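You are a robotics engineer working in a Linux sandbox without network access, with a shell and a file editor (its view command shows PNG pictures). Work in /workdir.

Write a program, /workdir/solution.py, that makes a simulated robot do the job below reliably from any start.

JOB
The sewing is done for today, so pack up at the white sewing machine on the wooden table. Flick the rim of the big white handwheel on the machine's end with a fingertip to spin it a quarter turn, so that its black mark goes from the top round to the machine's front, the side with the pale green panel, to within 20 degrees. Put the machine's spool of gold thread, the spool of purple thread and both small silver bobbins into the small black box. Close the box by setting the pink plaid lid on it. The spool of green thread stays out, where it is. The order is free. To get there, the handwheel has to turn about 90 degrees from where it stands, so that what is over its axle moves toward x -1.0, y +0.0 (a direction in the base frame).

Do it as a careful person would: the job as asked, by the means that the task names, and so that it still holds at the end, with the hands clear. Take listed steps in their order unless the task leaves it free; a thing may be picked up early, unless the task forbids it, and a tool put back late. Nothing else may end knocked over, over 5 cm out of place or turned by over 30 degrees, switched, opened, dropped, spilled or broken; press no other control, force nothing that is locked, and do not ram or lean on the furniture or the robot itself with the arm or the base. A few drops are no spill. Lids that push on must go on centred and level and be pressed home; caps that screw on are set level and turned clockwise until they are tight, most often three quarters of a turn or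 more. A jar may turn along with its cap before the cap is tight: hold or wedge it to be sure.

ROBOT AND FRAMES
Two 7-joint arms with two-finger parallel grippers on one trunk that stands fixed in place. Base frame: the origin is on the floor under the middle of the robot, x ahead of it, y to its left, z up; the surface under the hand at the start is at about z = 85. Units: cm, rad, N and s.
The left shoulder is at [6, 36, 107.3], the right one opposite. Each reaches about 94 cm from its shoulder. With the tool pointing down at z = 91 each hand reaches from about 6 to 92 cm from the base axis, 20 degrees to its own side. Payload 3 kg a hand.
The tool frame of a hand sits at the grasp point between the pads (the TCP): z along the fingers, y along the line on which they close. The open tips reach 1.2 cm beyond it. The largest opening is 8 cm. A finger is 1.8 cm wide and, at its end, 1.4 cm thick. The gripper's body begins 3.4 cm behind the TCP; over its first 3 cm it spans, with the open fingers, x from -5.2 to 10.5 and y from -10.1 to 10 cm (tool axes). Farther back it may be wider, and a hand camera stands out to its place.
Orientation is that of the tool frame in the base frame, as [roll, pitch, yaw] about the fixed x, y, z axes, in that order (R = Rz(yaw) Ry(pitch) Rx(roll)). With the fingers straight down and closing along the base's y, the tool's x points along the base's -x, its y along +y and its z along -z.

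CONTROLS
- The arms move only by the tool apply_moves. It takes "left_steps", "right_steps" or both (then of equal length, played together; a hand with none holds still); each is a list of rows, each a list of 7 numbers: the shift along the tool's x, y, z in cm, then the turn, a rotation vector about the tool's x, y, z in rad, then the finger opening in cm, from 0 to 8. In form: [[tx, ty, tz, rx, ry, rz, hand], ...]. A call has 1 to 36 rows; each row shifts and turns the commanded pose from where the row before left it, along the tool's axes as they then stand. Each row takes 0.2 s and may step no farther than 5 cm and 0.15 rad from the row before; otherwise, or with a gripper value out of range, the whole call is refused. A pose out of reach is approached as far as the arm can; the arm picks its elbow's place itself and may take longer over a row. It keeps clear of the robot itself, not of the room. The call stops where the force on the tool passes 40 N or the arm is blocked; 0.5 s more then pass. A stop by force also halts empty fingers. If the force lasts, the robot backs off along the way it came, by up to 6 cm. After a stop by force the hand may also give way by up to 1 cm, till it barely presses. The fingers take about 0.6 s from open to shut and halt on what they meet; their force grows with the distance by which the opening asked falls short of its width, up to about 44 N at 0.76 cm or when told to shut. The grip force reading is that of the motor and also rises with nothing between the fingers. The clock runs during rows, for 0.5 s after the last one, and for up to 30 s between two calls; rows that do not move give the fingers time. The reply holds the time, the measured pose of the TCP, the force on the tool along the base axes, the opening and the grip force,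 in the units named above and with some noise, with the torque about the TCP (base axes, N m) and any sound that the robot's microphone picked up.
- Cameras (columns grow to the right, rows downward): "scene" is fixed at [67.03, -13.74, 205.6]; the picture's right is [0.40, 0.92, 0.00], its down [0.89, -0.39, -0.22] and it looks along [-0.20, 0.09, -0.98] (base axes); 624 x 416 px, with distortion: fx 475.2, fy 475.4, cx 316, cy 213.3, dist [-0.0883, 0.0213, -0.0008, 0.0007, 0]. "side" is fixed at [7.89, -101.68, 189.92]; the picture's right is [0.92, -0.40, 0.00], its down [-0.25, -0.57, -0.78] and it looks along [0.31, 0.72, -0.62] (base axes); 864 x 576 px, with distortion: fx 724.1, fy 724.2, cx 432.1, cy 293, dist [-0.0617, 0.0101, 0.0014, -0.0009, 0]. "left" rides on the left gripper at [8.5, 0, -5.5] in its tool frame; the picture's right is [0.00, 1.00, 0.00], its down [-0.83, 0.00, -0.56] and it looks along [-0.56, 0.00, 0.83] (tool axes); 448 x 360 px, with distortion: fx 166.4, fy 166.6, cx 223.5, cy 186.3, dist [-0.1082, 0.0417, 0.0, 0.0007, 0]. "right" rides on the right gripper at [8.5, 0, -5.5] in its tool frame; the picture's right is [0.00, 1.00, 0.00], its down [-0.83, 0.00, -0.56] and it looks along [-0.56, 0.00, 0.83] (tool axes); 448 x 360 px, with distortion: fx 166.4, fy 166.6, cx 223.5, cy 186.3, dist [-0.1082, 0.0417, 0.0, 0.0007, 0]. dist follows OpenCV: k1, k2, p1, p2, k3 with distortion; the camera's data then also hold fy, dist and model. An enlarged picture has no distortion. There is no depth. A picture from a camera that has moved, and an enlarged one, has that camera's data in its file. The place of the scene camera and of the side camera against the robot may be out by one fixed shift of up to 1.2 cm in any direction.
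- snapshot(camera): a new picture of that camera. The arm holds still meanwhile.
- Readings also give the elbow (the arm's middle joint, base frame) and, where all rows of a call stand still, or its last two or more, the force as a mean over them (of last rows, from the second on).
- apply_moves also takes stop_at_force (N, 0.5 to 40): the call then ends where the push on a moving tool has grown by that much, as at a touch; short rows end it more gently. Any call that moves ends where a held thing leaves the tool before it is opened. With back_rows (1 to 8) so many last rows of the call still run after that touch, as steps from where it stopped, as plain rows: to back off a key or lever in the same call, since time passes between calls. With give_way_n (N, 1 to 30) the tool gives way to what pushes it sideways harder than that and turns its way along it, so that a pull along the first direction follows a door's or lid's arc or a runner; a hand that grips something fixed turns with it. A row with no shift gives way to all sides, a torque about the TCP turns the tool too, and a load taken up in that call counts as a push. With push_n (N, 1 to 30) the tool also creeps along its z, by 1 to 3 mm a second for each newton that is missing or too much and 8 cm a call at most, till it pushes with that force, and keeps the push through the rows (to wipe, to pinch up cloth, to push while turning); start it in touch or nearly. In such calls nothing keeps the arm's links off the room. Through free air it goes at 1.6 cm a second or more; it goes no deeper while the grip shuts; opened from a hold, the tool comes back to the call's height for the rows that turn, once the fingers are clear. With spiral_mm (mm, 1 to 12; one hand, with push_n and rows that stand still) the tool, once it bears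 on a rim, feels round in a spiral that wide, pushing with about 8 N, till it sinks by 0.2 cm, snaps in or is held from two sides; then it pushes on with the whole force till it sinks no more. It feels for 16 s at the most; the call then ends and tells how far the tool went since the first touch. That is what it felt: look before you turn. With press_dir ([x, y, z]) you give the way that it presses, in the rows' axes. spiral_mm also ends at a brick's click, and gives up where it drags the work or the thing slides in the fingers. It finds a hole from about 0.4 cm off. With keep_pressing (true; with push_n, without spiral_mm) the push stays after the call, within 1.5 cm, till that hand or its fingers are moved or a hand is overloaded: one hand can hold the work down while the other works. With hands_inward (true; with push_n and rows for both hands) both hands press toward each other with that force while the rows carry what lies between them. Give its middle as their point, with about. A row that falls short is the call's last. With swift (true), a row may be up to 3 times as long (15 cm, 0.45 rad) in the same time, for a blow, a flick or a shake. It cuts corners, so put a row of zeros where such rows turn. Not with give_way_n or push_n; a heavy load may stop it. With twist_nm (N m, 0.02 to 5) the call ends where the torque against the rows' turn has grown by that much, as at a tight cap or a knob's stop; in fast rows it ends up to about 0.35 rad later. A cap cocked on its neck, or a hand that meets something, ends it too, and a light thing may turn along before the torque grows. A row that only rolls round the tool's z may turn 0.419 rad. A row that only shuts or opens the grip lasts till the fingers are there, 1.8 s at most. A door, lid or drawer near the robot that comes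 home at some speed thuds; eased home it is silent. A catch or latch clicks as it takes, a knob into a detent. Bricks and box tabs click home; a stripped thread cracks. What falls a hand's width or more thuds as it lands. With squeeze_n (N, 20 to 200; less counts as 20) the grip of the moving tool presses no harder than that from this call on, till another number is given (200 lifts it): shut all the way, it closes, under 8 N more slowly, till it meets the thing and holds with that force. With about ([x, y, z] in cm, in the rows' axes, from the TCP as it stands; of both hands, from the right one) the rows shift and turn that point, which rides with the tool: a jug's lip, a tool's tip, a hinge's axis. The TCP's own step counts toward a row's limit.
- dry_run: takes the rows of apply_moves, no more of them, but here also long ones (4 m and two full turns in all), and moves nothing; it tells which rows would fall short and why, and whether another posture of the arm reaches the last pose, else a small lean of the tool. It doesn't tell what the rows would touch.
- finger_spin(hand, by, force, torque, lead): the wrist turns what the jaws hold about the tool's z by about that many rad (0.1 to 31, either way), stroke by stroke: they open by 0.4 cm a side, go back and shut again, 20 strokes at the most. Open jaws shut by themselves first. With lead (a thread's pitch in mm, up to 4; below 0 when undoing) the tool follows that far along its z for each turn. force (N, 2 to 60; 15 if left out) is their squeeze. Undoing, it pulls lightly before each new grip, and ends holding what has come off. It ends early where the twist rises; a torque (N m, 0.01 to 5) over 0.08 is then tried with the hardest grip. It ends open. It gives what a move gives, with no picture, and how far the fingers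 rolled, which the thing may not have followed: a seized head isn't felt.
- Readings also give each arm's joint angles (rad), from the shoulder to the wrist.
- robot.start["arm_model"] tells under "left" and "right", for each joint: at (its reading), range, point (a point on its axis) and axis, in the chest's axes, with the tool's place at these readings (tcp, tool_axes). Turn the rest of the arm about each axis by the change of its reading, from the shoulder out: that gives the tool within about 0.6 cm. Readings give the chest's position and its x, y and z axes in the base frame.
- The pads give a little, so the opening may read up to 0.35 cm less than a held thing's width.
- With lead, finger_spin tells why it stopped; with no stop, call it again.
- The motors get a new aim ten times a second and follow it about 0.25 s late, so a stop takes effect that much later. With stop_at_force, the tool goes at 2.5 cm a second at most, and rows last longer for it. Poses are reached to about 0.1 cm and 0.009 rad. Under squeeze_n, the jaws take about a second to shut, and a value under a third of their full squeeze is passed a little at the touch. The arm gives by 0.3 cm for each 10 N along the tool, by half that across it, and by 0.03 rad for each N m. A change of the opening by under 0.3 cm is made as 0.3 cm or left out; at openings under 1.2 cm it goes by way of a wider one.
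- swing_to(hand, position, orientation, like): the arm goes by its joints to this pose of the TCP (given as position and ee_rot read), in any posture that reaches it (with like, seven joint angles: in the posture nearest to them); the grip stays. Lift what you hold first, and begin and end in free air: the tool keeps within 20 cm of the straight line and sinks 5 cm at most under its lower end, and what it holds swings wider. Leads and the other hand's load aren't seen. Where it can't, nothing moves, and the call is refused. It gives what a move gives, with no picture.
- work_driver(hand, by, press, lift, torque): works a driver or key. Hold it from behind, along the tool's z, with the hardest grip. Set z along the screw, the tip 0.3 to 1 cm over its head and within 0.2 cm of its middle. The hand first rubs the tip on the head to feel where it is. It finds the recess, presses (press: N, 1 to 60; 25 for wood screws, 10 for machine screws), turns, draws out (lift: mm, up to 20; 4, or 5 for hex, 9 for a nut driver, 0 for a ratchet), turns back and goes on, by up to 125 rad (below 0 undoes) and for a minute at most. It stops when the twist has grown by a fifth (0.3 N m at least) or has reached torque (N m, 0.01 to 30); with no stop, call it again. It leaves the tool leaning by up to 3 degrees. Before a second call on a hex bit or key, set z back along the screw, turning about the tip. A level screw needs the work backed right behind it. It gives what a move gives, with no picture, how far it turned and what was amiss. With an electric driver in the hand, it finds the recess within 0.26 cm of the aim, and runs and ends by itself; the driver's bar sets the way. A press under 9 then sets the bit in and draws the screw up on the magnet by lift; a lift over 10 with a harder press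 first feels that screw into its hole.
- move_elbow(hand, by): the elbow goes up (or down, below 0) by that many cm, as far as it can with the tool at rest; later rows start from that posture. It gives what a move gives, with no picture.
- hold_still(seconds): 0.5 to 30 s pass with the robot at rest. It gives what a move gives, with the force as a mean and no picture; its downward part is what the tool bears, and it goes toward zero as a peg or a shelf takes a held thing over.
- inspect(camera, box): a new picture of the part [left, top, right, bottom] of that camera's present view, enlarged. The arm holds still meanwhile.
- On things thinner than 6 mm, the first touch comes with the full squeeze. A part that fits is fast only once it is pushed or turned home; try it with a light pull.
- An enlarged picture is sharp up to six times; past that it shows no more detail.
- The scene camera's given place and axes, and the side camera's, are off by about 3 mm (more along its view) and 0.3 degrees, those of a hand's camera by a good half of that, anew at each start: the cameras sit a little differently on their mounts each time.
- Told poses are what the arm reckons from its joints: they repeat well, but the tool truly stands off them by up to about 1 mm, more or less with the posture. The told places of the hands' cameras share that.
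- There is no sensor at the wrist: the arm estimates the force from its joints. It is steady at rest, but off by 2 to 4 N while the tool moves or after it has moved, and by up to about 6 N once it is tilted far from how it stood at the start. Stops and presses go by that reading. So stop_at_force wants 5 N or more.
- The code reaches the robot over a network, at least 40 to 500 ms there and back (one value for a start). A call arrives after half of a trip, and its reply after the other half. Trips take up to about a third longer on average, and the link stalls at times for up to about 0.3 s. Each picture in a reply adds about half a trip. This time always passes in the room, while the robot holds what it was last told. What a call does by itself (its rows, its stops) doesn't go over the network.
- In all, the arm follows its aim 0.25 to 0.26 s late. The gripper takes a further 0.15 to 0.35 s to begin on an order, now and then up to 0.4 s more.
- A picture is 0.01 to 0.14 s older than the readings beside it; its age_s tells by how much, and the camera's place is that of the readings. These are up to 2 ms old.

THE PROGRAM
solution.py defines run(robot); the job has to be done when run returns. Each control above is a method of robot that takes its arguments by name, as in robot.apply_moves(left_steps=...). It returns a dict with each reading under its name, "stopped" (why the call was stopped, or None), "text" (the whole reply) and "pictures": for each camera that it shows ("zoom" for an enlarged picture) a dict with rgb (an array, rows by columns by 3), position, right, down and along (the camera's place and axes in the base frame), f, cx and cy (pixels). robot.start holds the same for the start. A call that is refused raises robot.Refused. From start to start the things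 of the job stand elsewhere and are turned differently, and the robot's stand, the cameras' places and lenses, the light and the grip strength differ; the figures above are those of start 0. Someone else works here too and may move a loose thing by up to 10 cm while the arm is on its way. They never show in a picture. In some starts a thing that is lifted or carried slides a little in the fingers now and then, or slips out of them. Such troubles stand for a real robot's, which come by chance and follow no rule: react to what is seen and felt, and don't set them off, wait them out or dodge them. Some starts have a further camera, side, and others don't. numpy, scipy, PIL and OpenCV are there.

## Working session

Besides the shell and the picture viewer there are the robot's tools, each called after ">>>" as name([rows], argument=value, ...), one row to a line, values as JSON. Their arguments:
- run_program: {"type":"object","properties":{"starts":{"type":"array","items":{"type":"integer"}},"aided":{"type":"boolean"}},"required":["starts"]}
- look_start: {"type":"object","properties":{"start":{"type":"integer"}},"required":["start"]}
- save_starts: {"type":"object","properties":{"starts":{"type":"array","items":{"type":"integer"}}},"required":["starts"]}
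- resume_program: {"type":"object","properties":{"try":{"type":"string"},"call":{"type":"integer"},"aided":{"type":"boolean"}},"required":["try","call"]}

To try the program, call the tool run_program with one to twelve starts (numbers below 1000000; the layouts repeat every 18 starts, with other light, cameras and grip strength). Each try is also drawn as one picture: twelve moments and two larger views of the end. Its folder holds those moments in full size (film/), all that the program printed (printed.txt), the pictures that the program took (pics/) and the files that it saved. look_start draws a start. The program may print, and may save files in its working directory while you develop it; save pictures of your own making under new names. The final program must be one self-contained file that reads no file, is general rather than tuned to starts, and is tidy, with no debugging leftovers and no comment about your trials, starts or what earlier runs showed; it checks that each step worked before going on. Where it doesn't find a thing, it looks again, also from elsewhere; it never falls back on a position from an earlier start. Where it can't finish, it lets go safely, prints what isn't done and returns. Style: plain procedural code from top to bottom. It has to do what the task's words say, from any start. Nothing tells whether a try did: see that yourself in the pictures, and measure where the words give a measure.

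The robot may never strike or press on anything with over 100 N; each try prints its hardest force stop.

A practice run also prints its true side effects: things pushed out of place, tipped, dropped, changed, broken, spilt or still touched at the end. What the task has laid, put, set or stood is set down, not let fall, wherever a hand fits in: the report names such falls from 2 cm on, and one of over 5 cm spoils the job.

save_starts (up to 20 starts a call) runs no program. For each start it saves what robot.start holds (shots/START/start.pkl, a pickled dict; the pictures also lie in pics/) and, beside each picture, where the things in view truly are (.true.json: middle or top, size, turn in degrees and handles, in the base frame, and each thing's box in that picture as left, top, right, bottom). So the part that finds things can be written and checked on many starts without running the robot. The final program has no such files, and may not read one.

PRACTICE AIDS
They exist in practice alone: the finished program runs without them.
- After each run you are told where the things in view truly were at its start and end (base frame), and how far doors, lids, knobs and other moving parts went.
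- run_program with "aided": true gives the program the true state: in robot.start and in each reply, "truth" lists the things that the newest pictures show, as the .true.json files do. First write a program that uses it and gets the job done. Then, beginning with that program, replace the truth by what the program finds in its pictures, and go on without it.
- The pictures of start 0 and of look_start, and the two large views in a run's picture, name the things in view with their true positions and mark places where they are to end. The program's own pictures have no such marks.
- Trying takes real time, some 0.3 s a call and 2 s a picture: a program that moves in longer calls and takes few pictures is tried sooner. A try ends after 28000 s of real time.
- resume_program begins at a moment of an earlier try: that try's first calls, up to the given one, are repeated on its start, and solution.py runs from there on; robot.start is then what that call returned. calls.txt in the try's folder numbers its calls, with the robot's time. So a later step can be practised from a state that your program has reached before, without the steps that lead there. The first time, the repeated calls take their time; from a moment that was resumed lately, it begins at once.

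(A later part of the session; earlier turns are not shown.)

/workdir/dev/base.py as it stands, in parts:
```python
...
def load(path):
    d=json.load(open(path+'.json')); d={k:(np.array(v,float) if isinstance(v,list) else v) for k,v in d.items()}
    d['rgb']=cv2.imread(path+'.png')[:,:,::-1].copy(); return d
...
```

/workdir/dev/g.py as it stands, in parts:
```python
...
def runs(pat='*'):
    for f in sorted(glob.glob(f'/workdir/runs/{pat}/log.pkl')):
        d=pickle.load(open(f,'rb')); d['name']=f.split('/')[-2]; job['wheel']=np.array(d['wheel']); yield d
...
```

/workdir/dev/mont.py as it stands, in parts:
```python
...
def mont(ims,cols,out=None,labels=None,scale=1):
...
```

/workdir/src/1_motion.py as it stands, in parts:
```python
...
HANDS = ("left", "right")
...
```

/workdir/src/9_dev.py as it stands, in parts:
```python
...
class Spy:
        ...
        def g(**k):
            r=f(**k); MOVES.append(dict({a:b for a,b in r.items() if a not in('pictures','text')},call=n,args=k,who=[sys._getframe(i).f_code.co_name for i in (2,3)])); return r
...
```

```bash
cd /workdir && cat src/5_job.py src/9_dev.py
```

```text
# ---------------------------------------------------------------- the handwheel

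def wheel_pose(ahead, up, back=0.0):
    """The right hand, level and open, with its lower fingertip so far past the wheel's front and over its axle."""
    return make_pose(job["wheel"] + [ahead - 4.45, -WHEEL_HALF_WIDTH - back, 4.68 + up], 0, [0, np.pi / 2])


def flick(half, depth):
    """Brush one fingertip down the front of the rim, from half over the axle to half under it."""
    ends = depth + max(abs(half) - 0.7, 0) ** 2 / 12.5
    clear = ends - 0.8
    if move("right", wheel_pose(clear, half, 4), wheel_pose(clear, half)):
        move("right", wheel_pose(ends, half), wheel_pose(depth, 0), wheel_pose(ends, -half),
             wheel_pose(clear, -half), step=4.7)
    up = job["aim"]["right"][2] - wheel_pose(0, 0)[2]
    move("right", wheel_pose(clear - 0.3, up), wheel_pose(clear - 0.3, up, 5))


def spin_wheel():
    """Flick the wheel till its mark stands at the front. True if it does."""
    job["opening"]["right"], depth, before, missed = 8.0, 0.1, None, 0
    for _ in range(10):
        angle = see_wheel() if travel("right", wheel_pose(2.5 - missed % 3, 0, 11 + missed % 3)) else None
        if angle is None:
            missed += 1
            continue
        missing = wrap(np.pi / 2 - angle)
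        if abs(missing) < np.radians(9):
            return True
        if before is not None and abs(wrap(angle - before)) < 0.25 * min(abs(missing), 1):
            depth = min(depth + 0.15, 0.6)
        flick(4.5 * np.sign(missing) if abs(missing) > 1.15 else WHEEL_RADIUS * missing / 2, depth)
        before = angle
    return False


# ---------------------------------------------------------------- taking and setting down

def wide_opening(kind):
    return {"lid": 8.0, "bobbin": 3.4}.get(kind, 4.0)


def grip_pose(thing, yaw, lean):
    """The pose in which the fingers hold a thing; the tips lean away from the camera by lean."""
    offset = UP * HANG[shape_of(thing["kind"])]
    if thing["kind"] == "bobbin":
        offset = np.r_[-1.1 * lean * heading(yaw), 0.2 + TIP * np.cos(lean) + FINGER_HALF_WIDTH[0] * abs(np.sin(lean))]
    elif thing["kind"] != "lid":
        offset = offset - UP * 0.9 * abs(lean)
    return make_pose(thing["at"] + offset, yaw, lean * heading(yaw))


def grip_ways(hand, thing, leans):
    """Runs of three poses to look at a thing from, to stand ready and to grip it."""
    on_pin = thing["at"][2] > TABLE + 20
    yaws = yaws_for(hand, thing["yaw"], np.pi) if thing["kind"] == "lid" else yaws_for(hand, 0, np.pi / 12)
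    for lean in leans:
        for yaw in yaws:
            grip = grip_pose(thing, yaw, lean)
            back = UP if on_pin else -tool_axes(grip)[:, 2]
            yield [shifted(grip, back * (9 if on_pin else (HOVER - grip[2]) / back[2])), shifted(grip, back * 4), grip]


def holds(hand, kind):
    if kind == "lid":
        return in_hand(hand, kind) is not None
    return abs(grip_width(hand) - size_of(kind)[0] + 0.1) < 0.35


def let_go(hand, kind):
    set_fingers(hand, wide_opening(kind))


def approach(hand, thing, leans):
    """Bring the open fingers right over a thing, looking at it on the way. Returns the way to it, or None."""
    opening = job["opening"][hand] = wide_opening(thing["kind"])
    stage = 0
    for _ in range(8):
        way = choose_way(hand, grip_ways(hand, thing, leans), opening, thing)
        if way is None:
            return None
        miss = way[max(stage - 1, 0)] - job["aim"][hand]
        if stage and (np.linalg.norm(miss[:3]) > 1.2 or np.linalg.norm(miss[3:]) > 0.3):
            stage = 0
            rise(hand, way[0][2])
        if stage == 2:
            return way
        if not (move(hand, way[1]) if stage else travel(hand, way[0])) or not look_again(hand, thing):
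            rise(hand, way[0][2])
            return None
        stage += 1
    return None


def close_fingers(hand, kind):
    """Close the fingers on a thing. The soft lid is only just touched, since it has to keep its width."""
    if kind != "lid":
        set_fingers(hand, 0.0)
        return holds(hand, kind)
    for opening in (6.7, 6.72, 6.75, 6.78):
        set_fingers(hand, 7.1)
        set_fingers(hand, opening)
        job["reply"] = job["robot"].hold_still(seconds=1.0)
        print("   lid width", grip_width(hand))  #DEV
        if grip_width(hand) > 6.65:
            return True
        let_go(hand, kind)
    return False


def take(hand, thing, leans):
    """Grip a thing and lift it. Returns the way that the hand took, or None."""
    kind, way = thing["kind"], approach(hand, thing, leans)
    if way is None:
        return None
    if move(hand, way[1]) and feel_toward(hand, way[2]) and close_fingers(hand, kind):
        trace("gripped yaw %.1f lean %.2f" % (way[2][3], np.hypot(*way[2][4:])), hand, kind)  #DEV
        forget(thing)
        move(hand, way[1], step=2.0)
        move(hand, way[0])
        trace("lifted", hand, kind)  #DEV
        if holds(hand, kind):
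            return way
    trace("take failed", hand, kind)  #DEV
    let_go(hand, kind)
    move(hand, way[0])
    return None


def set_aside(hand, thing, grip):
    """Stand the held thing on a free part of the table that both hands reach, with the lean of its grip."""
    kind, offset, half = thing["kind"], grip[:3] - thing["at"], size_of(thing["kind"])[0] / 2
    spots = grid(np.arange(half - 44, -22 - half, 2) + job["wheel"][0], np.arange(-24, 25, 3), [TABLE])
    spots = sorted(spots[distance_to_things(spots + UP) > half + 4.5], key=lambda spot: (
        np.linalg.norm(spot[:2] - job["aim"][hand][:2]) + 40 * max(0.7, *[strain(either, spot) for either in HANDS])))
    ends = [np.r_[spot + offset, grip[3:]] for spot in spots]
    way = choose_way(hand, ([shifted(end, UP * 9), shifted(end, UP * 2.5), end] for end in ends), wide_opening(kind))
    if way is None or not travel(hand, way[0]) or not holds(hand, kind):
        return False
    move(hand, way[1])
    feel_toward(hand, way[2])
    trace("set aside", hand, kind)  #DEV
    let_go(hand, kind)
    job["things"].append(dict(thing, at=way[2][:3] - offset))
    move(hand, way[0])
    return True


def put_down(hand, kind):
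    """Stand whatever the hand still holds on the table and open the fingers."""
    print("   PUT DOWN", hand, kind, job["reply"]["time"])  #DEV
    rise(hand)
    for _ in range(2):
        pose = job["aim"][hand]
        thing = {"kind": kind, "at": np.r_[pose[:2], TABLE], "yaw": pose[3]}
        if not holds(hand, kind) or set_aside(hand, thing, grip_pose(thing, pose[3], pose[4:] @ heading(pose[3]))):
            break
    let_go(hand, kind)
    rise(hand)


def locate(kind):
    """A thing of this kind, searched for if none is known, or None."""
    if not things_of(kind) or not things_of("box"):
        if kind not in THREADS or not things_of("spool") or not things_of("box"):
            search()
    for spool in things_of("spool") if kind in THREADS else []:
        if not things_of(kind):
            approach(hands_for(spool["at"])[0], spool, LEANS)
    if kind == "gold" and not things_of(kind):
        for hand in HANDS:
            park(hand)
        job["things"] += filter(None, [find_gold_on_pin()])
    return min(things_of(kind), key=lambda thing: thing["at"][0], default=None) if things_of("box") else None


def fetch(kind):
    """Get a thing of this kind into an upright hand that also reaches the box. Returns the hand, or None."""
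    opening, unseen = wide_opening(kind), 0
    for attempt in range(8):
        thing = locate(kind)
        unseen += thing is None
        if unseen == len(SURVEY_PLACES):
            break
        if thing is None:
            continue
        box = things_of("box")[0]
        limit = max(1, strain(hands_for(box["at"])[0], box["at"]))
        direct = [hand for hand in hands_for(thing["at"], box["at"])
                  if strain(hand, thing["at"]) <= 1 and strain(hand, box["at"]) <= limit
                  and box_view(hand, box, kind) is not None
                  and choose_way(hand, grip_ways(hand, thing, [0]), opening, thing) is not None]
        if direct:
            hand = direct[attempt // 2 % len(direct)]
            if take(hand, thing, [0]):
                return hand
            continue
        for hand in hands_for(thing["at"]):
            if choose_way(hand, grip_ways(hand, thing, LEANS), opening, thing) is not None:
                way = take(hand, thing, LEANS)
                if way and not set_aside(hand, thing, way[2]):
                    put_down(hand, kind)
                break
        else:
            print("   no way to reach", kind, thing["at"])  #DEV
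            forget(thing)
    return None


# ---------------------------------------------------------------- filling the box

def box_view(hand, box, kind):
    """The pose from which the hand looks into the box, turned as it has to be to put this kind there."""
    ways = []
    for yaw in yaws_for(hand, box["yaw"] + (0 if kind in ("lid", "fingers") else np.pi / 2), np.pi):
        low = make_pose(box["at"] + UP * 2.0, yaw)
        ways.append([shifted(at_height(low, 103), np.r_[heading(yaw) * 7, 0]), at_height(low, 95), low])
    way = choose_way(hand, ways, 2.0, box)
    return way and way[0]


def look_into_box(hand, kind):
    """Go to the box and see where it stands and what is in it. Returns the box, or None."""
    for _ in range(6):
        if not things_of("box"):
            search([hand])
            continue
        box = things_of("box")[0]
        view = box_view(hand, box, kind)
        if view is None or not travel(hand, view):
            return None
        expected = dict(box)
        if look_again(hand, box) and np.linalg.norm(box["at"] - expected["at"]) < 1 and abs(box["yaw"] - expected["yaw"]) < 0.2:
            return box
    return None


def contents_along(side):
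    """The box's contents as rows of place along and across the box (from its other end if side is -1), radius and top."""
    rows = [[*side * item["at"][:2], SIZE[item["kind"]][0] / 2, BOX_FLOOR + SIZE[item["kind"]][2]]
            for item in job["contents"]]
    return np.reshape(rows, (-1, 4))


def bobbin_side():
    """1 if the bobbins stand toward the box's forward end, else -1."""
    return 1 if sum(item["at"][0] for item in job["contents"] if item["kind"] == "bobbin") >= 0 else -1


def spot_margins(spots, kind, contents):
    """How much room a thing and the fingers round it have at spots of place, twist and height in the box."""
    radius, place = size_of(kind)[0] / 2, spots[:, :2]
    margin = (BOX_INSIDE - radius - np.abs(place)).min(axis=1)
    tips = spots[:, 3] - TIP
    along, across = heading(spots[:, 2]).T, heading(spots[:, 2] + np.pi / 2).T
    inner = radius + 0.15
    for level, item in [(RIM, None)] + [(item[3], item) for item in contents]:
        thick = np.interp(level - tips, FINGER_FROM_TIP, FINGER_THICKNESS)
        half = np.interp(level - tips, FINGER_FROM_TIP, FINGER_HALF_WIDTH)
        if item is None:
            reach = np.abs(place) + np.abs(along) * (inner + thick)[:, None] + np.abs(across) * half[:, None]
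            room = (BOX_INSIDE - reach).min(axis=1)
        else:
            apart = item[:2] - place
            margin = np.minimum(margin, np.linalg.norm(apart, axis=1) - item[2] - radius)
            room = np.hypot(np.maximum(np.abs((apart * along).sum(axis=1)) - inner - thick, 0),
                            np.maximum(np.abs((apart * across).sum(axis=1)) - half, 0)) - item[2]
        margin = np.where(tips > level + 0.15, margin, np.minimum(margin, room))
    return margin


def plan_spot(kind, contents):
    """Where to lower a thing into the box, and where to slide it to there; the bobbins' end lies ahead."""
    lowest = max(BOX_FLOOR + 0.1 + HANG[shape_of(kind)], RIM + 0.25 - 3.4)
    spots = grid(np.arange(-2.8, 2.81, 0.1), np.arange(-1.6, 1.61, 0.1), [-0.15, 0, 0.15],
                 lowest + np.array([0, 0.8, 1.5]))
    margin = spot_margins(spots, kind, contents)
    cost = 0.12 * (spots[:, 3] - lowest) + 0.2 * np.abs(spots[:, 2])
    if kind == "bobbin":
        cost += 0.1 * np.abs(np.abs(spots[:, 1]) - 1.2) + 0.03 * np.abs(spots[:, 0] - 0.1)
    elif (contents[:, 2] > 1.2).sum() == 0:
        tucked = np.argmax(np.where(spots[:, 3] == lowest, np.minimum(margin, 0.05) * 10, -99)
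                           + 0.5 * spots[:, 0] + np.abs(spots[:, 1]) - 5 * np.abs(spots[:, 2]))
        best = np.argmax(np.minimum(margin, 0.5) - 5 * cost - 0.1 * np.linalg.norm(spots - spots[tucked], axis=1))
        return spots[best], spots[tucked]
    best = np.argmax(np.minimum(margin, 0.35) - cost)
    if margin[best] < 0.2: print("   spot", kind, spots[best].round(2), "margin", margin[best].round(2))  #DEV
    return spots[best], spots[best]


def stow(hand, kind):
    """Set the held thing down in the box. True if the box then holds one such thing more."""
    box = look_into_box(hand, kind)
    held = in_hand(hand, kind) if box and holds(hand, kind) else None
    if held is None or abs(held["at"][0]) > 0.6 or abs(held["axes"][0, 2]) > 0.15:
        return False
    count, side = packed(shape_of(kind)), bobbin_side()
    hand_yaw = job["aim"][hand][3] + wrap(box["yaw"] + np.pi / 2 - job["aim"][hand][3], np.pi)
    slid = np.r_[heading(hand_yaw) * held["at"][0], max(held["at"][2] - HANG[shape_of(kind)] - 0.1, 0)]
    lowered, tucked = [make_pose(box["at"] + turn(UP * box["yaw"]) @ [*side * spot[:2], spot[3] - TABLE] + slid,
                                 hand_yaw + spot[2]) for spot in plan_spot(kind, contents_along(side))]
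    above = shifted(lowered, UP * (RIM + 1.5 - BOX_FLOOR))
    if not (move(hand, at_height(above, HOVER), above) and holds(hand, kind) and box_in_place(hand, box)):
        return False
    if not feel_toward(hand, lowered) and job["aim"][hand][2] > lowered[2] + 0.9:
        trace("blocked", hand, kind)  #DEV
        return False
    trace("down", hand, kind)  #DEV
    if not box_in_place(hand, box):
        return False
    move(hand, at_height(tucked, job["aim"][hand][2]), step=0.5)
    set_fingers(hand, size_of(kind)[0] + 0.3)
    rise(hand, 96)
    let_go(hand, kind)
    return look_into_box(hand, kind) is not None and packed(shape_of(kind)) > count


def push_bobbins_to_end():
    """Make room for the spools: the shut fingers push the bobbins to one end of the box."""
    for _ in range(3):
        if not things_of("box") or packed("spool") or not packed("bobbin"):
            return
        hand = hands_for(things_of("box")[0]["at"])[0]
        job["opening"][hand] = 0.0
        box = look_into_box(hand, "fingers")
        last = min(contents_along(bobbin_side())[:, 0], default=3)
        if box is None or not -0.8 < last < 2.6:
            return
        hand_yaw = job["aim"][hand][3] + wrap(box["yaw"] - job["aim"][hand][3], np.pi)
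        start, end, back = [make_pose(box["at"] + np.r_[heading(box["yaw"]) * bobbin_side() * along, 2.05], hand_yaw)
                            for along in (max(last - 2.4, -2.85), 1.08, 0.7)]
        if (move(hand, at_height(start, HOVER), at_height(start, RIM + 2)) and box_in_place(hand, box)
                and feel_toward(hand, start)):
            feel_toward(hand, end)
            move(hand, back)
        rise(hand, 96)


def pack(kind):
    """Put the thing or things of this kind into the box. True if they are in it."""
    shape = shape_of(kind)
    wanted = 2 if kind == "bobbin" else packed(shape) + 1
    for _ in range(6):
        if packed(shape) >= wanted:
            break
        hand = fetch(kind)
        if hand is None:
            if things_of("box"):
                look_into_box(hands_for(things_of("box")[0]["at"])[0], kind)
            break
        if not any(rise(hand) and holds(hand, kind) and stow(hand, kind) for _ in range(2)):
            put_down(hand, kind)
            look_into_box(hand, kind)
    return packed(shape) >= wanted


# ---------------------------------------------------------------- closing the box

def lid_pose(box, yaw, held, offset, height, tilt):
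    """The hand's pose that puts the lid's lower edge at this height, offset and tilted toward one corner."""
    frame = turn(UP * yaw)
    axes = lean_axes((frame @ [-0.07 * tilt, -0.10 * tilt, 0])[:2]) @ frame @ held["axes"].T
    return pose_of(box["at"] + frame @ [offset, offset, height - TABLE] - axes @ held["at"], axes, yaw)


def set_lid(hand):
    """Hook the held lid over one corner of the box, then level it, lower it and let go. True if it was let go."""
    box = look_into_box(hand, "lid")
    held = in_hand(hand, "lid")
    if box is None or held is None:
        return False
    yaw = job["aim"][hand][3] + wrap(box["yaw"] - job["aim"][hand][3], np.pi)
    above = lid_pose(box, yaw, held, 0.4, RIM + 1.8, 1)
    held = in_hand(hand, "lid") if move(hand, at_height(above, HOVER), above) and box_in_place(hand, box) else None
    if held is None:
        return False
    trace("over", hand, "lid")  #DEV
    for offset, height, tilt in ((0.4, RIM, 1), (-0.3, RIM, 1), (-0.35, RIM - 0.2, 0.15), (-0.35, RIM - 0.6, 0)):
        move(hand, lid_pose(box, yaw, held, offset, height, tilt), step=0.25)
    trace("level", hand, "lid")  #DEV
    goal = lid_pose(box, yaw, held, -0.3, SEATED_LID, 0)
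    for _ in range(3):
        touched = not feel_toward(hand, goal)
        trace("seat", hand, "lid")  #DEV
        held, pose = in_hand(hand, "lid"), measured(hand)
        gap = 0 if held is None else (pose[:3] + tool_axes(pose) @ held["at"])[2] - SEATED_LID
        if touched or gap < 0.3:
            break
        goal = shifted(goal, -UP * gap)
    if gap > 0.5 or not box_in_place(hand, box):
        return False
    let_go(hand, "lid")
    rise(hand)
    return True


def close_box():
    """Put the lid on the box. True if it is seen to sit there."""
    for _ in range(4):
        hand = fetch("lid")
        if hand is None:
            return False
        if not any(rise(hand) and set_lid(hand) for _ in range(2)):
            put_down(hand, "lid")
        elif lid_is_on(hand, things_of("box")[0]):
            return True
    return False


# ---------------------------------------------------------------- the job

def do_job(done):
    """Do the steps one after another and note in done which of them were seen to work."""
    for hand in HANDS:
        set_fingers(hand, 8.0)
        if not calibrate(hand):
            move(hand, shifted(job["aim"][hand], [-5, 0, 0]) + [0, 0, 0, 0, 0.3, 0])
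            calibrate(hand)
    gold = find_gold_on_pin()
    if gold is None:
        return
    job["things"], job["wheel"] = [gold], gold["at"] - SPOOL_PIN
    search()
    done["wheel"] = spin_wheel()
    for kind in ("bobbin", "gold", "purple") * 2:
        if not done[kind]:
            if kind != "bobbin":
                push_bobbins_to_end()
            done[kind] = pack(kind)
    done["lid"] = close_box()
    for hand in HANDS:
        park(hand)


def run(robot):
    start = robot.start
    job.update({"robot": robot, "reply": start, "arm_model": start["arm_model"], "chest": np.array(start["chest position"]),
                "first posture": {hand: list(start[hand + "_joint angles"]) for hand in HANDS},
                "aim": {hand: np.zeros(6) for hand in HANDS}, "opening": {hand: 8.0 for hand in HANDS},
                "settled": True, "things": [], "contents": [], "searches": 0})
    job["aim"] = {hand: measured(hand) for hand in HANDS}
    job["lens"] = {hand: lens_of(hand) for hand in HANDS}
    done = dict.fromkeys(STEPS, False)
    do_job(done)
    missing = [text for step, text in STEPS.items() if not done[step]]
    print("Not done: " + "; ".join(missing) + "." if missing else "All done.")


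import pickle, sys
LOG=[]
NAMES={'black pin box':'box','plaid box lid':'lid','bobbin':'bobbin','gold topstitching thread':'gold','thread spool':'purple'}
def truths(kind=None):
    return [dict(kind=NAMES[t['name']],at=np.array([*t['centre'][:2],t['foot_top_z'][0]]),yaw=np.radians(t['yaw']),tilt=t['tilt'],centre=np.array(t['centre'])) for t in job['reply'].get('truth') or [] if t['name'] in NAMES and kind in (None,NAMES[t['name']])]
def log_picture(hand,point,reply):
    r=job['reply']; pose=measured(hand); p=dict(reply['pictures']['zoom']); r['truth']=reply.get('truth')
    LOG.append(dict(tag=sys._getframe(2).f_code.co_name,hand=hand,pic=p,pose=pose,width=grip_width(hand),truth=r.get('truth'),point=point,time=r['time'],position=pose[:3]+tool_axes(pose)@job['lens'][hand]['mount']))
def log_search():
    T=[t for l in LOG[-8:] for t in (l['truth'] or []) if t['name'] in NAMES]
    def err(th): return min([np.linalg.norm(th['at'][:2]-t['centre'][:2]) for t in T]+[99])
    print('   SEARCH t',job['reply']['time'],'#%d'%len(LOG),' '.join('%s(%.0f,%.0f|%.2f%s)'%(t['kind'],*t['at'][:2],t['score'],' ERR %.1f'%err(t) if T and err(t)>0.7 and t['kind']!='green' and t['at'][2]<100 else '') for t in job['things']))
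def log_seen(thing,seen):
    T=truths(seen['kind']); e=min([np.linalg.norm(t['at']-seen['at']) for t in T]+[99]) if T else 0
    if np.linalg.norm(thing['at']-seen['at'])>1 or e>0.35 or thing['kind']!=seen['kind']: print('   seen',seen['kind'],thing['at'].round(1),'->',seen['at'].round(1),'score %.2f err %.2f'%(seen['score'],e),'t',job['reply']['time'],'#%d'%(len(LOG)-1))
def log_held(hand,kind,place,frame,score):
    c=place+frame[:,2]*size_of(kind)[2]/2; T=truths(kind); e=min([np.linalg.norm(t['centre']-c) for t in T]+[99]) if T else 0; p=measured(hand); rel=(place-p[:3])@tool_axes(p)-UP*HANG[shape_of(kind)]
    if e>0.35 or score<0.45 or np.linalg.norm(rel)>0.4: print('   held',kind,'rel',rel.round(2),'tilt %.2f score %.2f err %.2f'%(np.arccos(frame[2,2]),score,e),'t',job['reply']['time'],'#%d'%(len(LOG)-1))
def log_wall(box,score):
    T=truths('box'); e=np.linalg.norm(T[0]['at']-box['at']) if T else 0
    if score<0.36 or e>0.5: print('   wall score %.2f box err %.2f'%(score,e),'t',job['reply']['time'],'#%d'%(len(LOG)-1))
def log_wheel(place,score,mark):
    T=[t for t in job['reply'].get('truth') or [] if t['name']=='handwheel']
    print('   wheel %.0f (%d) score %.2f'%(np.degrees(np.angle(mark.sum())),len(mark),score),'moved',(place-job['wheel']).round(1),*(('err',(place-T[0]['centre']).round(2),T[0]['now']) if T else ()))
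def trace(tag,hand,kind):
    p=measured(hand); c=truths(kind); stop=(job['reply']['stopped'] or '')[:60]
    if not c:
        if stop or tag in('blocked','take failed','set aside'): print('  ',tag,hand[0],kind,'w',grip_width(hand),'at',p[:3].round(1),'t',job['reply']['time'],stop)
        return
    t=min(c,key=lambda t:np.linalg.norm(t['centre']-p[:3])); rel=tool_axes(p).T@(t['centre']-p[:3]); last=job.get('rel'); job['rel']=rel
    quiet=(tag in('lifted','down','over','level','seat') and last is not None and np.linalg.norm(rel-last)<0.3) or (tag.endswith('0.00') and np.hypot(*rel[:2])<0.3)
    if stop or not quiet: print('  ',tag,hand[0],kind,'rel',rel.round(1),'tilt',t['tilt'],'w',grip_width(hand),'at',p[:3].round(1),'t',job['reply']['time'],stop)
MOVES=[]
class Spy:
    def __init__(s,r): s.r=r
    def __getattr__(s,n):
        f=getattr(s.r,n)
        if n not in('apply_moves','swing_to','move_elbow'): return f
        def g(**k):
            r=f(**k); MOVES.append(dict({a:b for a,b in r.items() if a not in('pictures','text')},call=n,args=k,who=[sys._getframe(i).f_code.co_name for i in (2,3)])); return r
        return g
real_run=run
def run(robot):
    try: real_run(Spy(robot))
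    finally: print('t',job['reply']['time'],[(c['kind'][0],*c['at'][:2].round(1).tolist()) for c in job['contents']]); pickle.dump(dict(log=LOG,moves=MOVES,lens=job['lens'],wheel=job.get('wheel'),start={k:v for k,v in robot.start.items() if k!='pictures'}),open('log.pkl','wb'))
```

```bash
cd /workdir && cat dev/g.py && echo ---- && cat dev/e_close.py && echo ---- && cat dev/e_survey.py && echo ---- && cat dev/e_held.py && echo --- && cat dev/e_gold.py && cat logsheet.py mont.py && ls runs | tail -20 && df -h . | tail -1
```

```text
# harness on the current src
import pickle,glob,sys,time,os,collections
import numpy as np
np.set_printoptions(suppress=True,precision=2,linewidth=200)
G=globals()
for f in sorted(glob.glob('/workdir/src/[1-8]_*.py')): exec(compile(''.join(l if '#DEV' not in l else '\n' for l in open(f)),f,'exec'),G)
NAMES={'black pin box':'box','plaid box lid':'lid','bobbin':'bobbin','gold topstitching thread':'gold','thread spool':'purple'}
def runs(pat='*'):
    for f in sorted(glob.glob(f'/workdir/runs/{pat}/log.pkl')):
        d=pickle.load(open(f,'rb')); d['name']=f.split('/')[-2]; job['wheel']=np.array(d['wheel']); yield d
def truth(l,kind=None):
    return [dict(kind=NAMES[t['name']],at=np.array([*t['centre'][:2],t['foot_top_z'][0]]),centre=np.array(t['centre']),yaw=np.radians(t['yaw']),tilt=t['tilt'],raw=t) for t in l['truth'] or [] if t['name'] in NAMES and kind in (None,NAMES[t['name']],shape_of(NAMES[t['name']]))]
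def draw(pic,o,place,frame,im=None,col=(0,255,0)):
    if im is None: im=(pic['rgb'][:,:,::-1]*255).astype(np.uint8).copy()
    eye=(pic['position']-place)@frame
    p,t,n,e=np.swapaxes(o,0,1); b=((eye-p)*n).sum(-1)<0
    p=p+(b*e[:,2])[:,None]*UP
    for q in project(pic,place+p@frame.T)[np.where(b,e[:,1],e[:,0])>0]: cv2.circle(im,(int(np.clip(q[0],-999,999)*16),int(np.clip(q[1],-999,999)*16)),12,col,-1,cv2.LINE_AA,4)
    return im
sys.path.insert(0,'/workdir')
from mont import mont
CAL=pickle.load(open('/workdir/dev/cal.pkl','rb'))
def tool_pose(d,l):
    if 'position' in l: return l['pose']
    A=tool_axes(l['pose']); return np.r_[l['pic']['position']-A@d['lens'][l['hand']]['mount'],l['pose'][3:]]
def pic_of(d,l):
    pos=l['position'] if 'position' in l else l['pic']['position']+(l['correction'] if 'correction' in l else tool_axes(l['pose'])@CAL.get((d['name'].split('_')[1],l['hand']),np.zeros(3)))
    pt=l.get('point'); pt=l['pose'][:3] if pt is None else pt
    return prepared(l['pic'],pos,max(3,(pt-pos)@(tool_axes(l['pose'])@d['lens'][l['hand']]['axes'][2] if 'axes' in d['lens'][l['hand']] else l['pic']['along'])))
def replay(d,l):
    """make look/measured/grip_width answer from this log entry"""
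    pic=pic_of(d,l); pose=tool_pose(d,l)
    G['look']=lambda *a: pic; G['measured']=lambda h: pose; G['grip_width']=lambda h: l['width']
    return pic,pose
----
exec(open('/workdir/dev/g.py').read())
R=collections.defaultdict(list); bad=[]; lab=[]
for d in runs(sys.argv[1]):
    for i,l in enumerate(d['log']):
        if l['tag']!='look_again': continue
        T=[t for t in truth(l) if np.linalg.norm(t['centre']-l['point'])<2.2 and t['at'][2]<85.2]
        if not T: continue
        t=T[0]; pic=pic_of(d,l); sh=shape_of(t['kind'])
        at=np.r_[l['point'][:2],85.]
        S=sightings(pic,sh,at,2)
        if not S: print('MISS',d['name'],i,t['kind']); bad.append(draw(pic,OUTLINES[sh],t['at'],turn(UP*t['yaw']))); lab.append('%s %d'%(d['name'],i)); continue
        s=S[0]; e=(s['at']-t['at'])[:2]; dy=np.degrees(wrap(s['yaw']-t['yaw'],np.pi))*(sh in('box','lid'))
        R[sh].append([np.linalg.norm(e),abs(dy),s['score']])
        if np.linalg.norm(e)>0.35 or s['score']<0.46 or s['kind']!=t['kind']: print('BAD',d['name'],i,s['kind'],t['kind'],e,round(s['score'],2)); bad.append(draw(pic,OUTLINES[sh],s['at'],turn(UP*s['yaw']))); lab.append('%s %d'%(d['name'],i))
for k,v in R.items(): print(k,len(v),'median',np.median(v,0),'max',np.max(v,0),'min',np.min(v,0))
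if bad: mont(bad[:12],4,'v/a.png',lab)
----
exec(open('/workdir/dev/g.py').read())
for d in runs(sys.argv[1]):
    L=[l for l in d['log'] if l['tag'] in('search','survey')][:8]; P=[pic_of(d,l) for l in L]
    T=[t for l in L for t in truth(l)]; it=iter(P)
    G['look']=lambda *a: next(it); G['travel']=lambda *a: True; job['searches']=0; job['things']=[]
    job['wheel']=np.r_[L[0]['point'][:2]-[-39,8],109.] if L[0]['tag']=='search' else job['wheel']
    t0=time.time(); search()
    def err(th): return min([np.linalg.norm(th['at'][:2]-t['centre'][:2]) for t in T]+[99])
    print(d['name'],' '.join('%s(%.2f|%.1f)'%(t['kind'],t['score'],err(t) if t['kind']!='green' else 0) for t in job['things']),'%.1fs'%(time.time()-t0))
----
exec(open('/workdir/dev/g.py').read())
if len(sys.argv)>2: exec(open(sys.argv[2]).read())
R=collections.defaultdict(list); bad=[]
last={}
G['log_held']=None
real_fit=fit_outline
def fit_outline(pic,o,*a,**k):
    r=real_fit(pic,o,*a,**k); last.update(o=o,r=r); return r
for d in runs(sys.argv[1]):
    for i,l in enumerate(d['log']):
        if not (l['tag'].startswith('held') or l['tag']=='in_hand'): continue
        if np.hypot(*l['pose'][4:])>0.15: continue
        k='lid' if l['width']>5 else 'gold' if l['width']>2.2 else 'bobbin'
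        if k not in os.environ.get('K',k): continue
        shape=shape_of(k); pic,pose=replay(d,l); t0=time.time()
        T=[t for t in truth(l,shape) if np.linalg.norm(t['centre']-pose[:3])<4]
        h=in_hand(l['hand'],k); p,F,s=last['r']; c=p+F[:,2]*SIZE[shape][2]/2
        if not T: print('not held',d['name'],i,k,round(s,2),h is not None); continue
        e=(c-T[0]['centre'])@turn(UP*pose[3]); tilt=np.degrees(np.arccos(F[2,2])); dy=np.degrees(wrap(np.arctan2(F[1,0],F[0,0])-T[0]['yaw'],np.pi))*(k=='lid')
        R[shape].append([*e,tilt-T[0]['tilt'],dy,s,time.time()-t0])
        if h is None or np.linalg.norm(e)>0.4 or abs(tilt-T[0]['tilt'])>4: print('BAD',d['name'],i,k,e,round(tilt),T[0]['tilt'],round(s,2)); bad.append(draw(pic,last['o'],p,F))
for k,v in R.items(): print(k,len(v),np.median(v,0),np.std(v,0),'min score',np.min(v,0)[5].round(2))
if bad: mont(bad[:12],4,'v/a.png',list(range(16)),0.8)
---
exec(open('/workdir/dev/g.py').read())
ims=[];lab=[];R=[]
for d in runs(sys.argv[1]):
    n=0
    for i,l in enumerate(d['log']):
        T=[t for t in truth(l,'gold') if t['at'][2]>110 and np.linalg.norm(t['at']-job['wheel']-SPOOL_PIN)<0.6]
        if not T or l['tag'] not in('look_again','gold_on_pin','again gold','machine','gold'): continue
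        t=T[0]; pic=pic_of(d,l); dist=np.linalg.norm(pic['position']-t['at']); px=pic['f']/dist
        if px<15 or not in_view(pic,t['centre']) or np.linalg.norm(l['pose'][:3]-t['centre'])<3: continue
        n+=1
        if n>6: break
        at=t['at']+[0.3,-0.3,0]
        S=sightings(pic,'spool',at,2)
        p,F,s=fit_outline(pic,OUTLINES['spool'],t['at'],np.eye(3),(0,1),[0.04])
        ok=S and np.linalg.norm(S[0]['at']-t['at'])<0.4 and S[0]['kind']=='gold'
        print(d['name'],i,l['tag'],'px %.0f'%px,[(x['kind'],(x['at']-t['at'])[:2],round(x['score'],2)) for x in S],'| at truth %.2f'%s,(p-t['at'])[:2],has_colours_of(pic,'spool',p),thread_colour(pic,p),'' if ok else 'BAD')
        if not ok or n==3 and len(sys.argv)>2: ims.append(draw(pic,OUTLINES['spool'],p,F)); lab.append(d['name']+' %d'%i)
if ims: mont(ims[:12],4,'v/a.png',lab)
import pickle,sys,glob,cv2
from mont import mont
run=sys.argv[1]; L=pickle.load(open(glob.glob(f'runs/{run}*/log.pkl')[0],'rb'))['log']
sel=[int(a) for a in sys.argv[2:]] or range(len(L))
mont([L[i]['pic']['rgb'][:,:,::-1].copy() for i in sel],4,'v/a.png',['%d %s'%(i,L[i]['tag']) for i in sel])
import sys,cv2,numpy as np
def mont(ims,cols,out=None,labels=None,scale=1):
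    h=max(i.shape[0] for i in ims);w=max(i.shape[1] for i in ims)
    rows=(len(ims)+cols-1)//cols
    M=np.zeros((rows*h,cols*w,3),np.uint8)
    for k,i in enumerate(ims):
        i=i.copy()
        if i.ndim==2: i=cv2.cvtColor(i,cv2.COLOR_GRAY2BGR)
        if labels: cv2.putText(i,str(labels[k]),(4,16),0,0.55,(0,255,255),2)
        M[k//cols*h:k//cols*h+i.shape[0],k%cols*w:k%cols*w+i.shape[1]]=i
    if scale!=1: M=cv2.resize(M,None,fx=scale,fy=scale,interpolation=cv2.INTER_AREA if scale<1 else cv2.INTER_CUBIC)
    if out: cv2.imwrite(out,M)
    return M
if __name__=='__main__':
    out,cols,scale=sys.argv[1],int(sys.argv[2]),float(sys.argv[3])
    fs=sys.argv[4:]
    mont([cv2.imread(f) for f in fs],cols,out,[f.split('/')[-1][:-4] if 'shots' not in f else f.split('/')[1] for f in fs],scale)
019_start24
019_start26
019_start31
020_start0
020_start22
021_start0
021_start22
022_start0
022_start14
022_start22
022_start3
023_start1
023_start11
023_start12
023_start13
023_start15
023_start16
023_start22
023_start5
023_start8
/dev/vda        252G  3.2G   78G   4% /
```

```bash
cd /workdir && cat runs/023_start1/printed.txt; echo; cat runs/023_start22/printed.txt; ls runs/023_start1; cp -r src dev/src_v023
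```

```text
   calib left [ 8.64  0.01 -5.6 ] 0.57
   calib right [ 8.5   0.04 -5.47] 0.62
   SEARCH t 15.2 #12 gold(77,10|0.31) box(41,-4|0.53) lid(50,21|0.44) purple(52,-37|0.89) green(40,-30|0.84) bobbin(48,11|0.53) bobbin(59,24|0.45)
   wheel -3 (7) score 0.38 moved [-0.1  0.1  0. ] err [ 0.05 -0.01  0.05] -0.0
   wheel 87 (7) score 0.38 moved [-0.  0. -0.] err [0.01 0.01 0.02] 86.0
   MOVE FAILED left 65.6 [ 0. -0. -0.] [ 48.4  -2.7 103.    0.2   0.    0. ] elbow [15.88, 29.2, 137.71] : the held thing left the tool; the commanded pose i
   TRAVEL FAILED left [ 48.4  -2.7 103.    0.2   0.    0. ] False
   PUT DOWN left bobbin 77.7
   gripped yaw 0.0 lean 0.20 l bobbin rel [-0.   0.   0.9] tilt 0 w 1.92 at [58.9 23.9 86.5] t 98.0 
   set aside l bobbin rel [-0.  -0.   0.9] tilt 0 w 1.92 at [42.8 15.  86.6] t 104.8 
   SEARCH t 147.3 #35 gold(77,10|0.31) box(42,-4|0.55) lid(50,21|0.45) purple(52,-37|0.88) spool(40,-30|0.66 ERR 13.7)
   SEARCH t 170.7 #43 gold(77,10|0.31) box(41,-4|0.60) lid(50,21|0.45) purple(51,-37|0.91) green(40,-30|0.84) bobbin(52,-2|0.50)
   GONE bobbin [51.7 -1.8 85. ] 203.0
   SEARCH t 216.9 #53 gold(77,10|0.31) box(41,-4|0.54) lid(50,21|0.43) purple(52,-37|0.87) green(40,-30|0.85)
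   SEARCH t 245.8 #61 gold(77,10|0.31) box(42,-4|0.57) lid(50,21|0.45) purple(52,-37|0.86) spool(40,-30|0.67 ERR 13.7)
   wall score 0.32 box err 0.07 t 275.9 #63
   gripped yaw -1.0 lean 0.42 l gold rel [0.7 0.  1.5] tilt 0 w 2.57 at [ 76.5   9.9 118.2] t 307.1 
   set aside l gold rel [0.7 0.1 1.5] tilt 0 w 2.48 at [49.4  6.  88.8] t 316.0 stopped in row 5 (left hand): the force on the tool changed 
   held gold rel [-0.    0.01  0.02] tilt 0.03 score 0.43 err 0.10 t 335.0 #70
   down l gold rel [-0.  -0.   2.1] tilt 0 w 2.48 at [40.5 -3.5 89.6] t 342.6 stopped in row 13 (left hand): the force on the tool changed
   SEARCH t 402.9 #89 box(41,-3|0.59) lid(50,22|0.45) green(40,-30|0.84) bobbin(52,-2|0.51)
   GONE bobbin [51.7 -1.8 85. ] 425.4
   SEARCH t 439.3 #99 box(41,-3|0.55) lid(50,21|0.42) green(40,-30|0.85) bobbin(52,-2|0.36)
   GONE bobbin [51.7 -2.1 85. ] 462.4
   SEARCH t 475.9 #109 box(41,-3|0.56) lid(50,21|0.46) spool(40,-30|0.66 ERR 25.8)
   SEARCH t 497.9 #117 box(41,-3|0.58) lid(50,21|0.45) green(40,-30|0.83) bobbin(52,-2|0.50)
   seen bobbin [51.7 -1.9 85. ] -> [52.2 -2.  85. ] score 0.39 err 0.41 t 517.8 #118
   take failed r bobbin rel [ 0.4 -0.1  1.6] tilt 54 w 3.5 at [52.3 -1.9 87.8] t 521.4 stopped in row 8 (right hand): the force on the tool changed
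   GONE bobbin [52.2 -2.  85. ] 536.0
   SEARCH t 548.5 #129 box(41,-3|0.54) lid(50,21|0.43) green(40,-30|0.84) bobbin(52,-2|0.36)
   GONE bobbin [51.6 -2.1 85. ] 570.0
   SEARCH t 583.3 #139 box(41,-3|0.56) lid(50,21|0.46) spool(40,-30|0.66 ERR 25.8)
   elbow 4.7 -> 7.0 
   SEARCH t 606.2 #147 box(41,-3|0.59) lid(50,22|0.45) green(40,-30|0.83) bobbin(52,-2|0.48)
   seen bobbin [51.7 -1.9 85. ] -> [52.3 -1.9 85. ] score 0.39 err 0.41 t 625.1 #148
   take failed r bobbin rel [ 0.4 -0.   1.7] tilt 54 w 3.5 at [52.3 -2.  87.9] t 628.4 stopped in row 7 (right hand): the force on the tool changed
   lid width 6.76
   MOVE FAILED left 670.9 [ 0.7 -0.5 -0. ] [41.2 -3.5 92.5 -1.4 -0.1  0.1] elbow [16.79, 25.29, 136.21] : the held thing left the tool; the commanded pose i
   wall score 0.34 box err 0.42 t 675.6 #158
   lid on: z 0.09 tilt 0.013 score 0.57 [-0.3  0.2]
Not done: both bobbins into the box.
t 684.6 [('s', -0.9, -1.3), ('s', 0.6, 1.3), ('b', 3.0, -0.9)]

   calib left [ 8.52 -0.04 -5.41] 0.69
   calib right [ 8.55  0.05 -5.63] 0.65
   SEARCH t 22.3 #12 gold(72,10|0.38) box(24,-9|0.53) lid(25,6|0.60) green(35,-30|0.87) spool(32,-19|0.65) bobbin(56,9|0.66) bobbin(31,25|0.51)
   wheel -3 (8) score 0.42 moved [-0.1  0.1 -0. ] err [-0.02  0.12 -0.03] -0.0
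   wheel 92 (7) score 0.41 moved [-0. -0. -0.] err [-0.03  0.11 -0.06] 90.5
   elbow 3.7 -> 7.1 
   elbow 4.6 -> 8.5 
   elbow 3.4 -> 6.6 
   gripped yaw -2.9 lean 0.30 l bobbin rel [-0.  0.  1.] tilt 0 w 1.95 at [31.6 25.  86.6] t 88.3 
   set aside l bobbin rel [-0.  -0.   1.1] tilt 0 w 1.95 at [40.3 15.2 86.6] t 96.1 
   gripped yaw 0.0 lean 0.42 l bobbin rel [ 0.  -0.   1.2] tilt 0 w 1.95 at [55.1  8.6 86.7] t 170.6 
   set aside l bobbin rel [0.  0.1 1.2] tilt 0 w 1.95 at [43.6 15.  86.7] t 179.3 
   gripped yaw -0.8 lean 0.20 l gold rel [0.3 0.  1.7] tilt 1 w 2.48 at [ 71.5  10.  118.4] t 266.4 
   lifted l gold rel [0.4 0.  2.4] tilt 1 w 2.48 at [ 71.5  10.  127.5] t 269.1 
   set aside l gold rel [0.3 0.  3. ] tilt 5 w 2.45 at [44.3  9.  90.2] t 276.1 stopped in row 4 (left hand): the force on the tool changed 
   seen purple [ 31.7 -19.4  85. ] -> [ 31.7 -19.3  85. ] score 0.64 err 0.03 t 322.8 #44
   set aside l purple rel [0. 0. 2.] tilt 0 w 2.51 at [ 40.3 -15.   89.1] t 346.9 
   seen lid [25.1  6.  85. ] -> [23.6  0.3 85. ] score 0.47 err 0.02 t 396.1 #57
   no way to reach lid [23.57929059  0.28998573 85.        ]
   SEARCH t 409.6 #66 gold(24,-7|0.73) spool(35,-30|0.68 ERR 22.8) spool(23,-10|0.48) bobbin(26,-6|0.59)
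   SEARCH t 436.3 #74 box(24,-9|0.54) lid(24,0|0.57) green(35,-30|0.84)
   no way to reach lid [23.72173567  0.31355209 85.        ]
   SEARCH t 463.1 #82 box(24,-9|0.46) lid(24,0|0.54) green(35,-30|0.85)
   no way to reach lid [23.78156008  0.3439465  85.        ]
   SEARCH t 490.4 #90 spool(35,-30|0.67 ERR 22.8) bobbin(26,-7|0.54)
   SEARCH t 516.0 #98 box(24,-9|0.55) lid(24,0|0.55) green(35,-30|0.85)
   no way to reach lid [23.7281644   0.34204246 85.        ]
   SEARCH t 542.5 #106 box(24,-9|0.47) lid(24,0|0.53) green(35,-30|0.85)
   no way to reach lid [23.78800153  0.28405761 85.        ]
Not done: the lid onto the box.
t 559.4 [('s', -0.8, -1.2), ('s', 0.6, 1.3), ('b', 2.9, -1.1), ('b', 3.0, 1.2)]
calls.txt
film
film.png
log.pkl
pics
printed.txt
solution.py
```

```bash
cd /workdir && ls shots | head -50 | tr '\n' ' ' && python mont.py v/a.png 4 1 shots/0/pics/*left.png shots/11/pics/*left.png shots/11/pics/*right.png shots/5/pics/*right.png 2>&1 | tail -3
```

```text
0 1 10 11 12 13 14 15 16 17 2 3 4 5 6 7 8 9 
```

View /workdir/v/a.png

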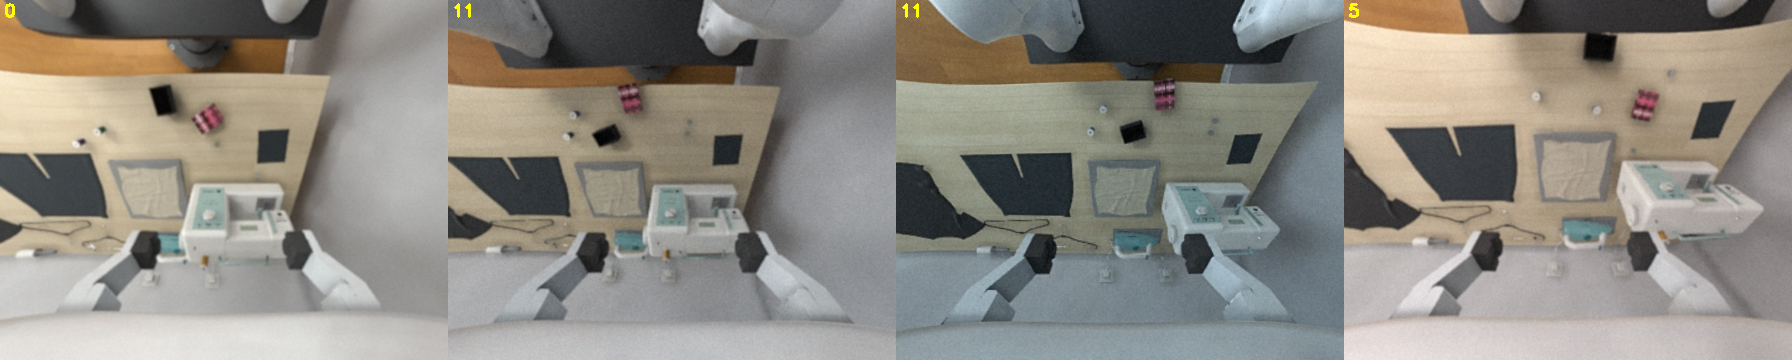

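```bash
cd /workdir && cat > dev/wb.py <<'EOF'
exec(open('/workdir/dev/g.py').read())
from PIL import Image
for d in runs('02[23]*'):
    s=d['name'].split('start')[1]
    for hand in HANDS:
        l=[l for l in d['log'] if l['tag']=='calibrate' and l['hand']==hand][0]
        a=np.median(l['pic']['rgb'][-25:-3,100:-100].reshape(-1,3),0)
        f=f'/workdir/shots/{s}/start.pkl'
        b=np.median(pickle.load(open(f,'rb'))['pictures'][hand]['rgb'][-25:-3,150:-150].reshape(-1,3),0) if os.path.exists(f) else None
        print(d['name'],hand,a,b)
EOF
python dev/wb.py; ls runs/023_start1/pics | head -5
```

```text
022_start0 left [205. 204. 201.] [226. 225. 222.]
022_start0 right [197. 192. 188.] [193. 189. 186.]
022_start14 left [184. 199. 207.] [189. 204. 212.]
022_start14 right [222. 206. 195.] [202. 188. 177.]
022_start22 left [196. 199. 202.] None
022_start22 right [185. 181. 179.] None
022_start3 left [188. 187. 189.] [172. 172. 174.]
022_start3 right [232. 228. 231.] [213. 210. 213.]
023_start1 left [142. 142. 139.] [144. 145. 142.]
023_start1 right [162. 164. 158.] [163. 165. 160.]
023_start11 left [179. 180. 181.] [188. 190. 191.]
023_start11 right [157. 173. 181.] [142. 157. 163.]
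023_start12 left [171. 173. 177.] [183. 186. 189.]
023_start12 right [177. 176. 177.] [164. 162. 163.]
023_start13 left [177. 175. 180.] [185. 183. 188.]
023_start13 right [139. 139. 142.] [166. 166. 170.]
023_start15 left [174. 169. 167.] [209. 203. 201.]
023_start15 right [174. 172. 174.] [164. 161. 163.]
023_start16 left [184. 176. 175.] [185. 178. 177.]
023_start16 right [168. 167. 166.] [181. 180. 178.]
023_start22 left [196. 199. 202.] None
023_start22 right [185. 180. 179.] None
023_start5 left [207. 206. 209.] [221. 220. 223.]
023_start5 right [218. 211. 211.] [207. 199. 199.]
023_start8 left [174. 169. 163.] [150. 145. 140.]
023_start8 right [159. 154. 151.] [155. 150. 147.]
000_left.json
000_left.png
000_right.json
000_right.png
000_scene.json
```

```bash
cd /workdir && cat > dev/t.py <<'EOF'
exec(open('/workdir/dev/g.py').read())
for d in runs('023_start1'):
    print([t for t in d['log'][118]['truth'] if t['name']=='bobbin'])
    print([t['name'] for t in d['log'][5]['truth']])
for d in runs('023_start22'):
    print([t for t in d['log'][57]['truth']])
EOF
python dev/t.py; python logsheet.py 023_start22 56 57 && cp v/a.png v/b.png && python - <<'EOF'
import pickle,cv2,sys
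sys.path.insert(0,'/workdir')
from mont import mont
L=pickle.load(open('/workdir/runs/023_start1/log.pkl','rb'))['log']; M=pickle.load(open('/workdir/runs/023_start22/log.pkl','rb'))['log']
mont([l['pic']['rgb'][:,:,::-1].copy() for l in (L[118],L[119],L[50],M[57])],4,'/workdir/v/a.png')
EOF
```

```text
[{'name': 'bobbin', 'centre': [51.9, -2.1, 86.2], 'size': [2.0, 2.0, 1.2], 'yaw': 64.0, 'tilt': 54, 'foot_top_z': [84.8, 87.5]}, {'name': 'bobbin', 'centre': [41.8, -0.4, 86.0], 'size': [2.0, 2.0, 1.2], 'yaw': -91.0, 'tilt': 0, 'foot_top_z': [85.4, 86.6]}]
['handwheel', 'bobbin', 'black pin box', 'bobbin', 'gold topstitching thread', 'thread spool', 'plaid box lid', 'stitch dial']
[{'name': 'handwheel', 'centre': [69.0, 1.9, 109.0], 'handles': [[69.0, 1.8, 109.0]], 'moves': 'turns', 'axis': [0.0, -1.0, 0.0], 'pivot': [69.0, 2.0, 109.0], 'now': 90.5, 'shut_open': [0.0, 360.0]}, {'name': 'bobbin', 'centre': [25.7, -6.6, 86.0], 'size': [2.0, 2.0, 1.2], 'yaw': 108.0, 'tilt': 0, 'foot_top_z': [85.4, 86.6]}, {'name': 'black pin box', 'centre': [23.6, -9.0, 87.6], 'size': [8.8, 6.0, 5.2], 'yaw': -153.0, 'tilt': 0, 'foot_top_z': [85.0, 90.2]}, {'name': 'bobbin', 'centre': [26.7, -8.6, 86.0], 'size': [2.0, 2.0, 1.2], 'yaw': -72.0, 'tilt': 0, 'foot_top_z': [85.4, 86.6]}, {'name': 'gold topstitching thread', 'centre': [23.6, -7.6, 87.5], 'size': [2.6, 2.6, 4.2], 'yaw': -109.0, 'tilt': 0, 'foot_top_z': [85.4, 89.6]}, {'name': 'thread spool', 'centre': [23.5, -10.4, 87.5], 'size': [2.6, 2.6, 4.2], 'yaw': -68.0, 'tilt': 0, 'foot_top_z': [85.4, 89.6]}, {'name': 'plaid box lid', 'centre': [23.6, 0.3, 86.2], 'size': [9.6, 6.8, 2.4], 'yaw': -11.0, 'tilt': 0, 'foot_top_z': [85.0, 87.4]}, {'name': 'sewing machine power key', 'centre': [59.3, 14.5, 92.5], 'handles': [[59.2, 14.5, 92.5]], 'moves':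 'slides', 'axis': [1.0, 0.0, 0.0], 'now': -0.0, 'shut_open': [0.0, 0.2]}, {'name': 'denim offcut', 'centre': [43.0, 36.0, 85.1], 'corners': [[50.4, 30.5, 85.1], [49.6, 42.5, 85.1], [35.6, 41.5, 85.1], [36.4, 29.5, 85.1]], 'top_z': 85.1, 'own_corners': [[35.6, 41.5, 85.1], [36.4, 29.5, 85.1], [50.4, 30.5, 85.1], [49.6, 42.5, 85.1]], 'lies_open': 1.0}, {'name': 'stitch dial', 'centre': [58.5, 11.7, 107.2], 'handles': [[58.0, 11.7, 107.2]], 'moves': 'turns', 'axis': [1.0, 0.0, 0.0], 'pivot': [59.0, 11.7, 107.2], 'now': -40.0, 'shut_open': [-40.0, 40.0]}, {'name': 'thread spool', 'centre': [35.0, -30.0, 87.1], 'size': [2.6, 2.6, 4.2], 'yaw': -90.0, 'tilt': 0, 'foot_top_z': [85.0, 89.2]}]
```

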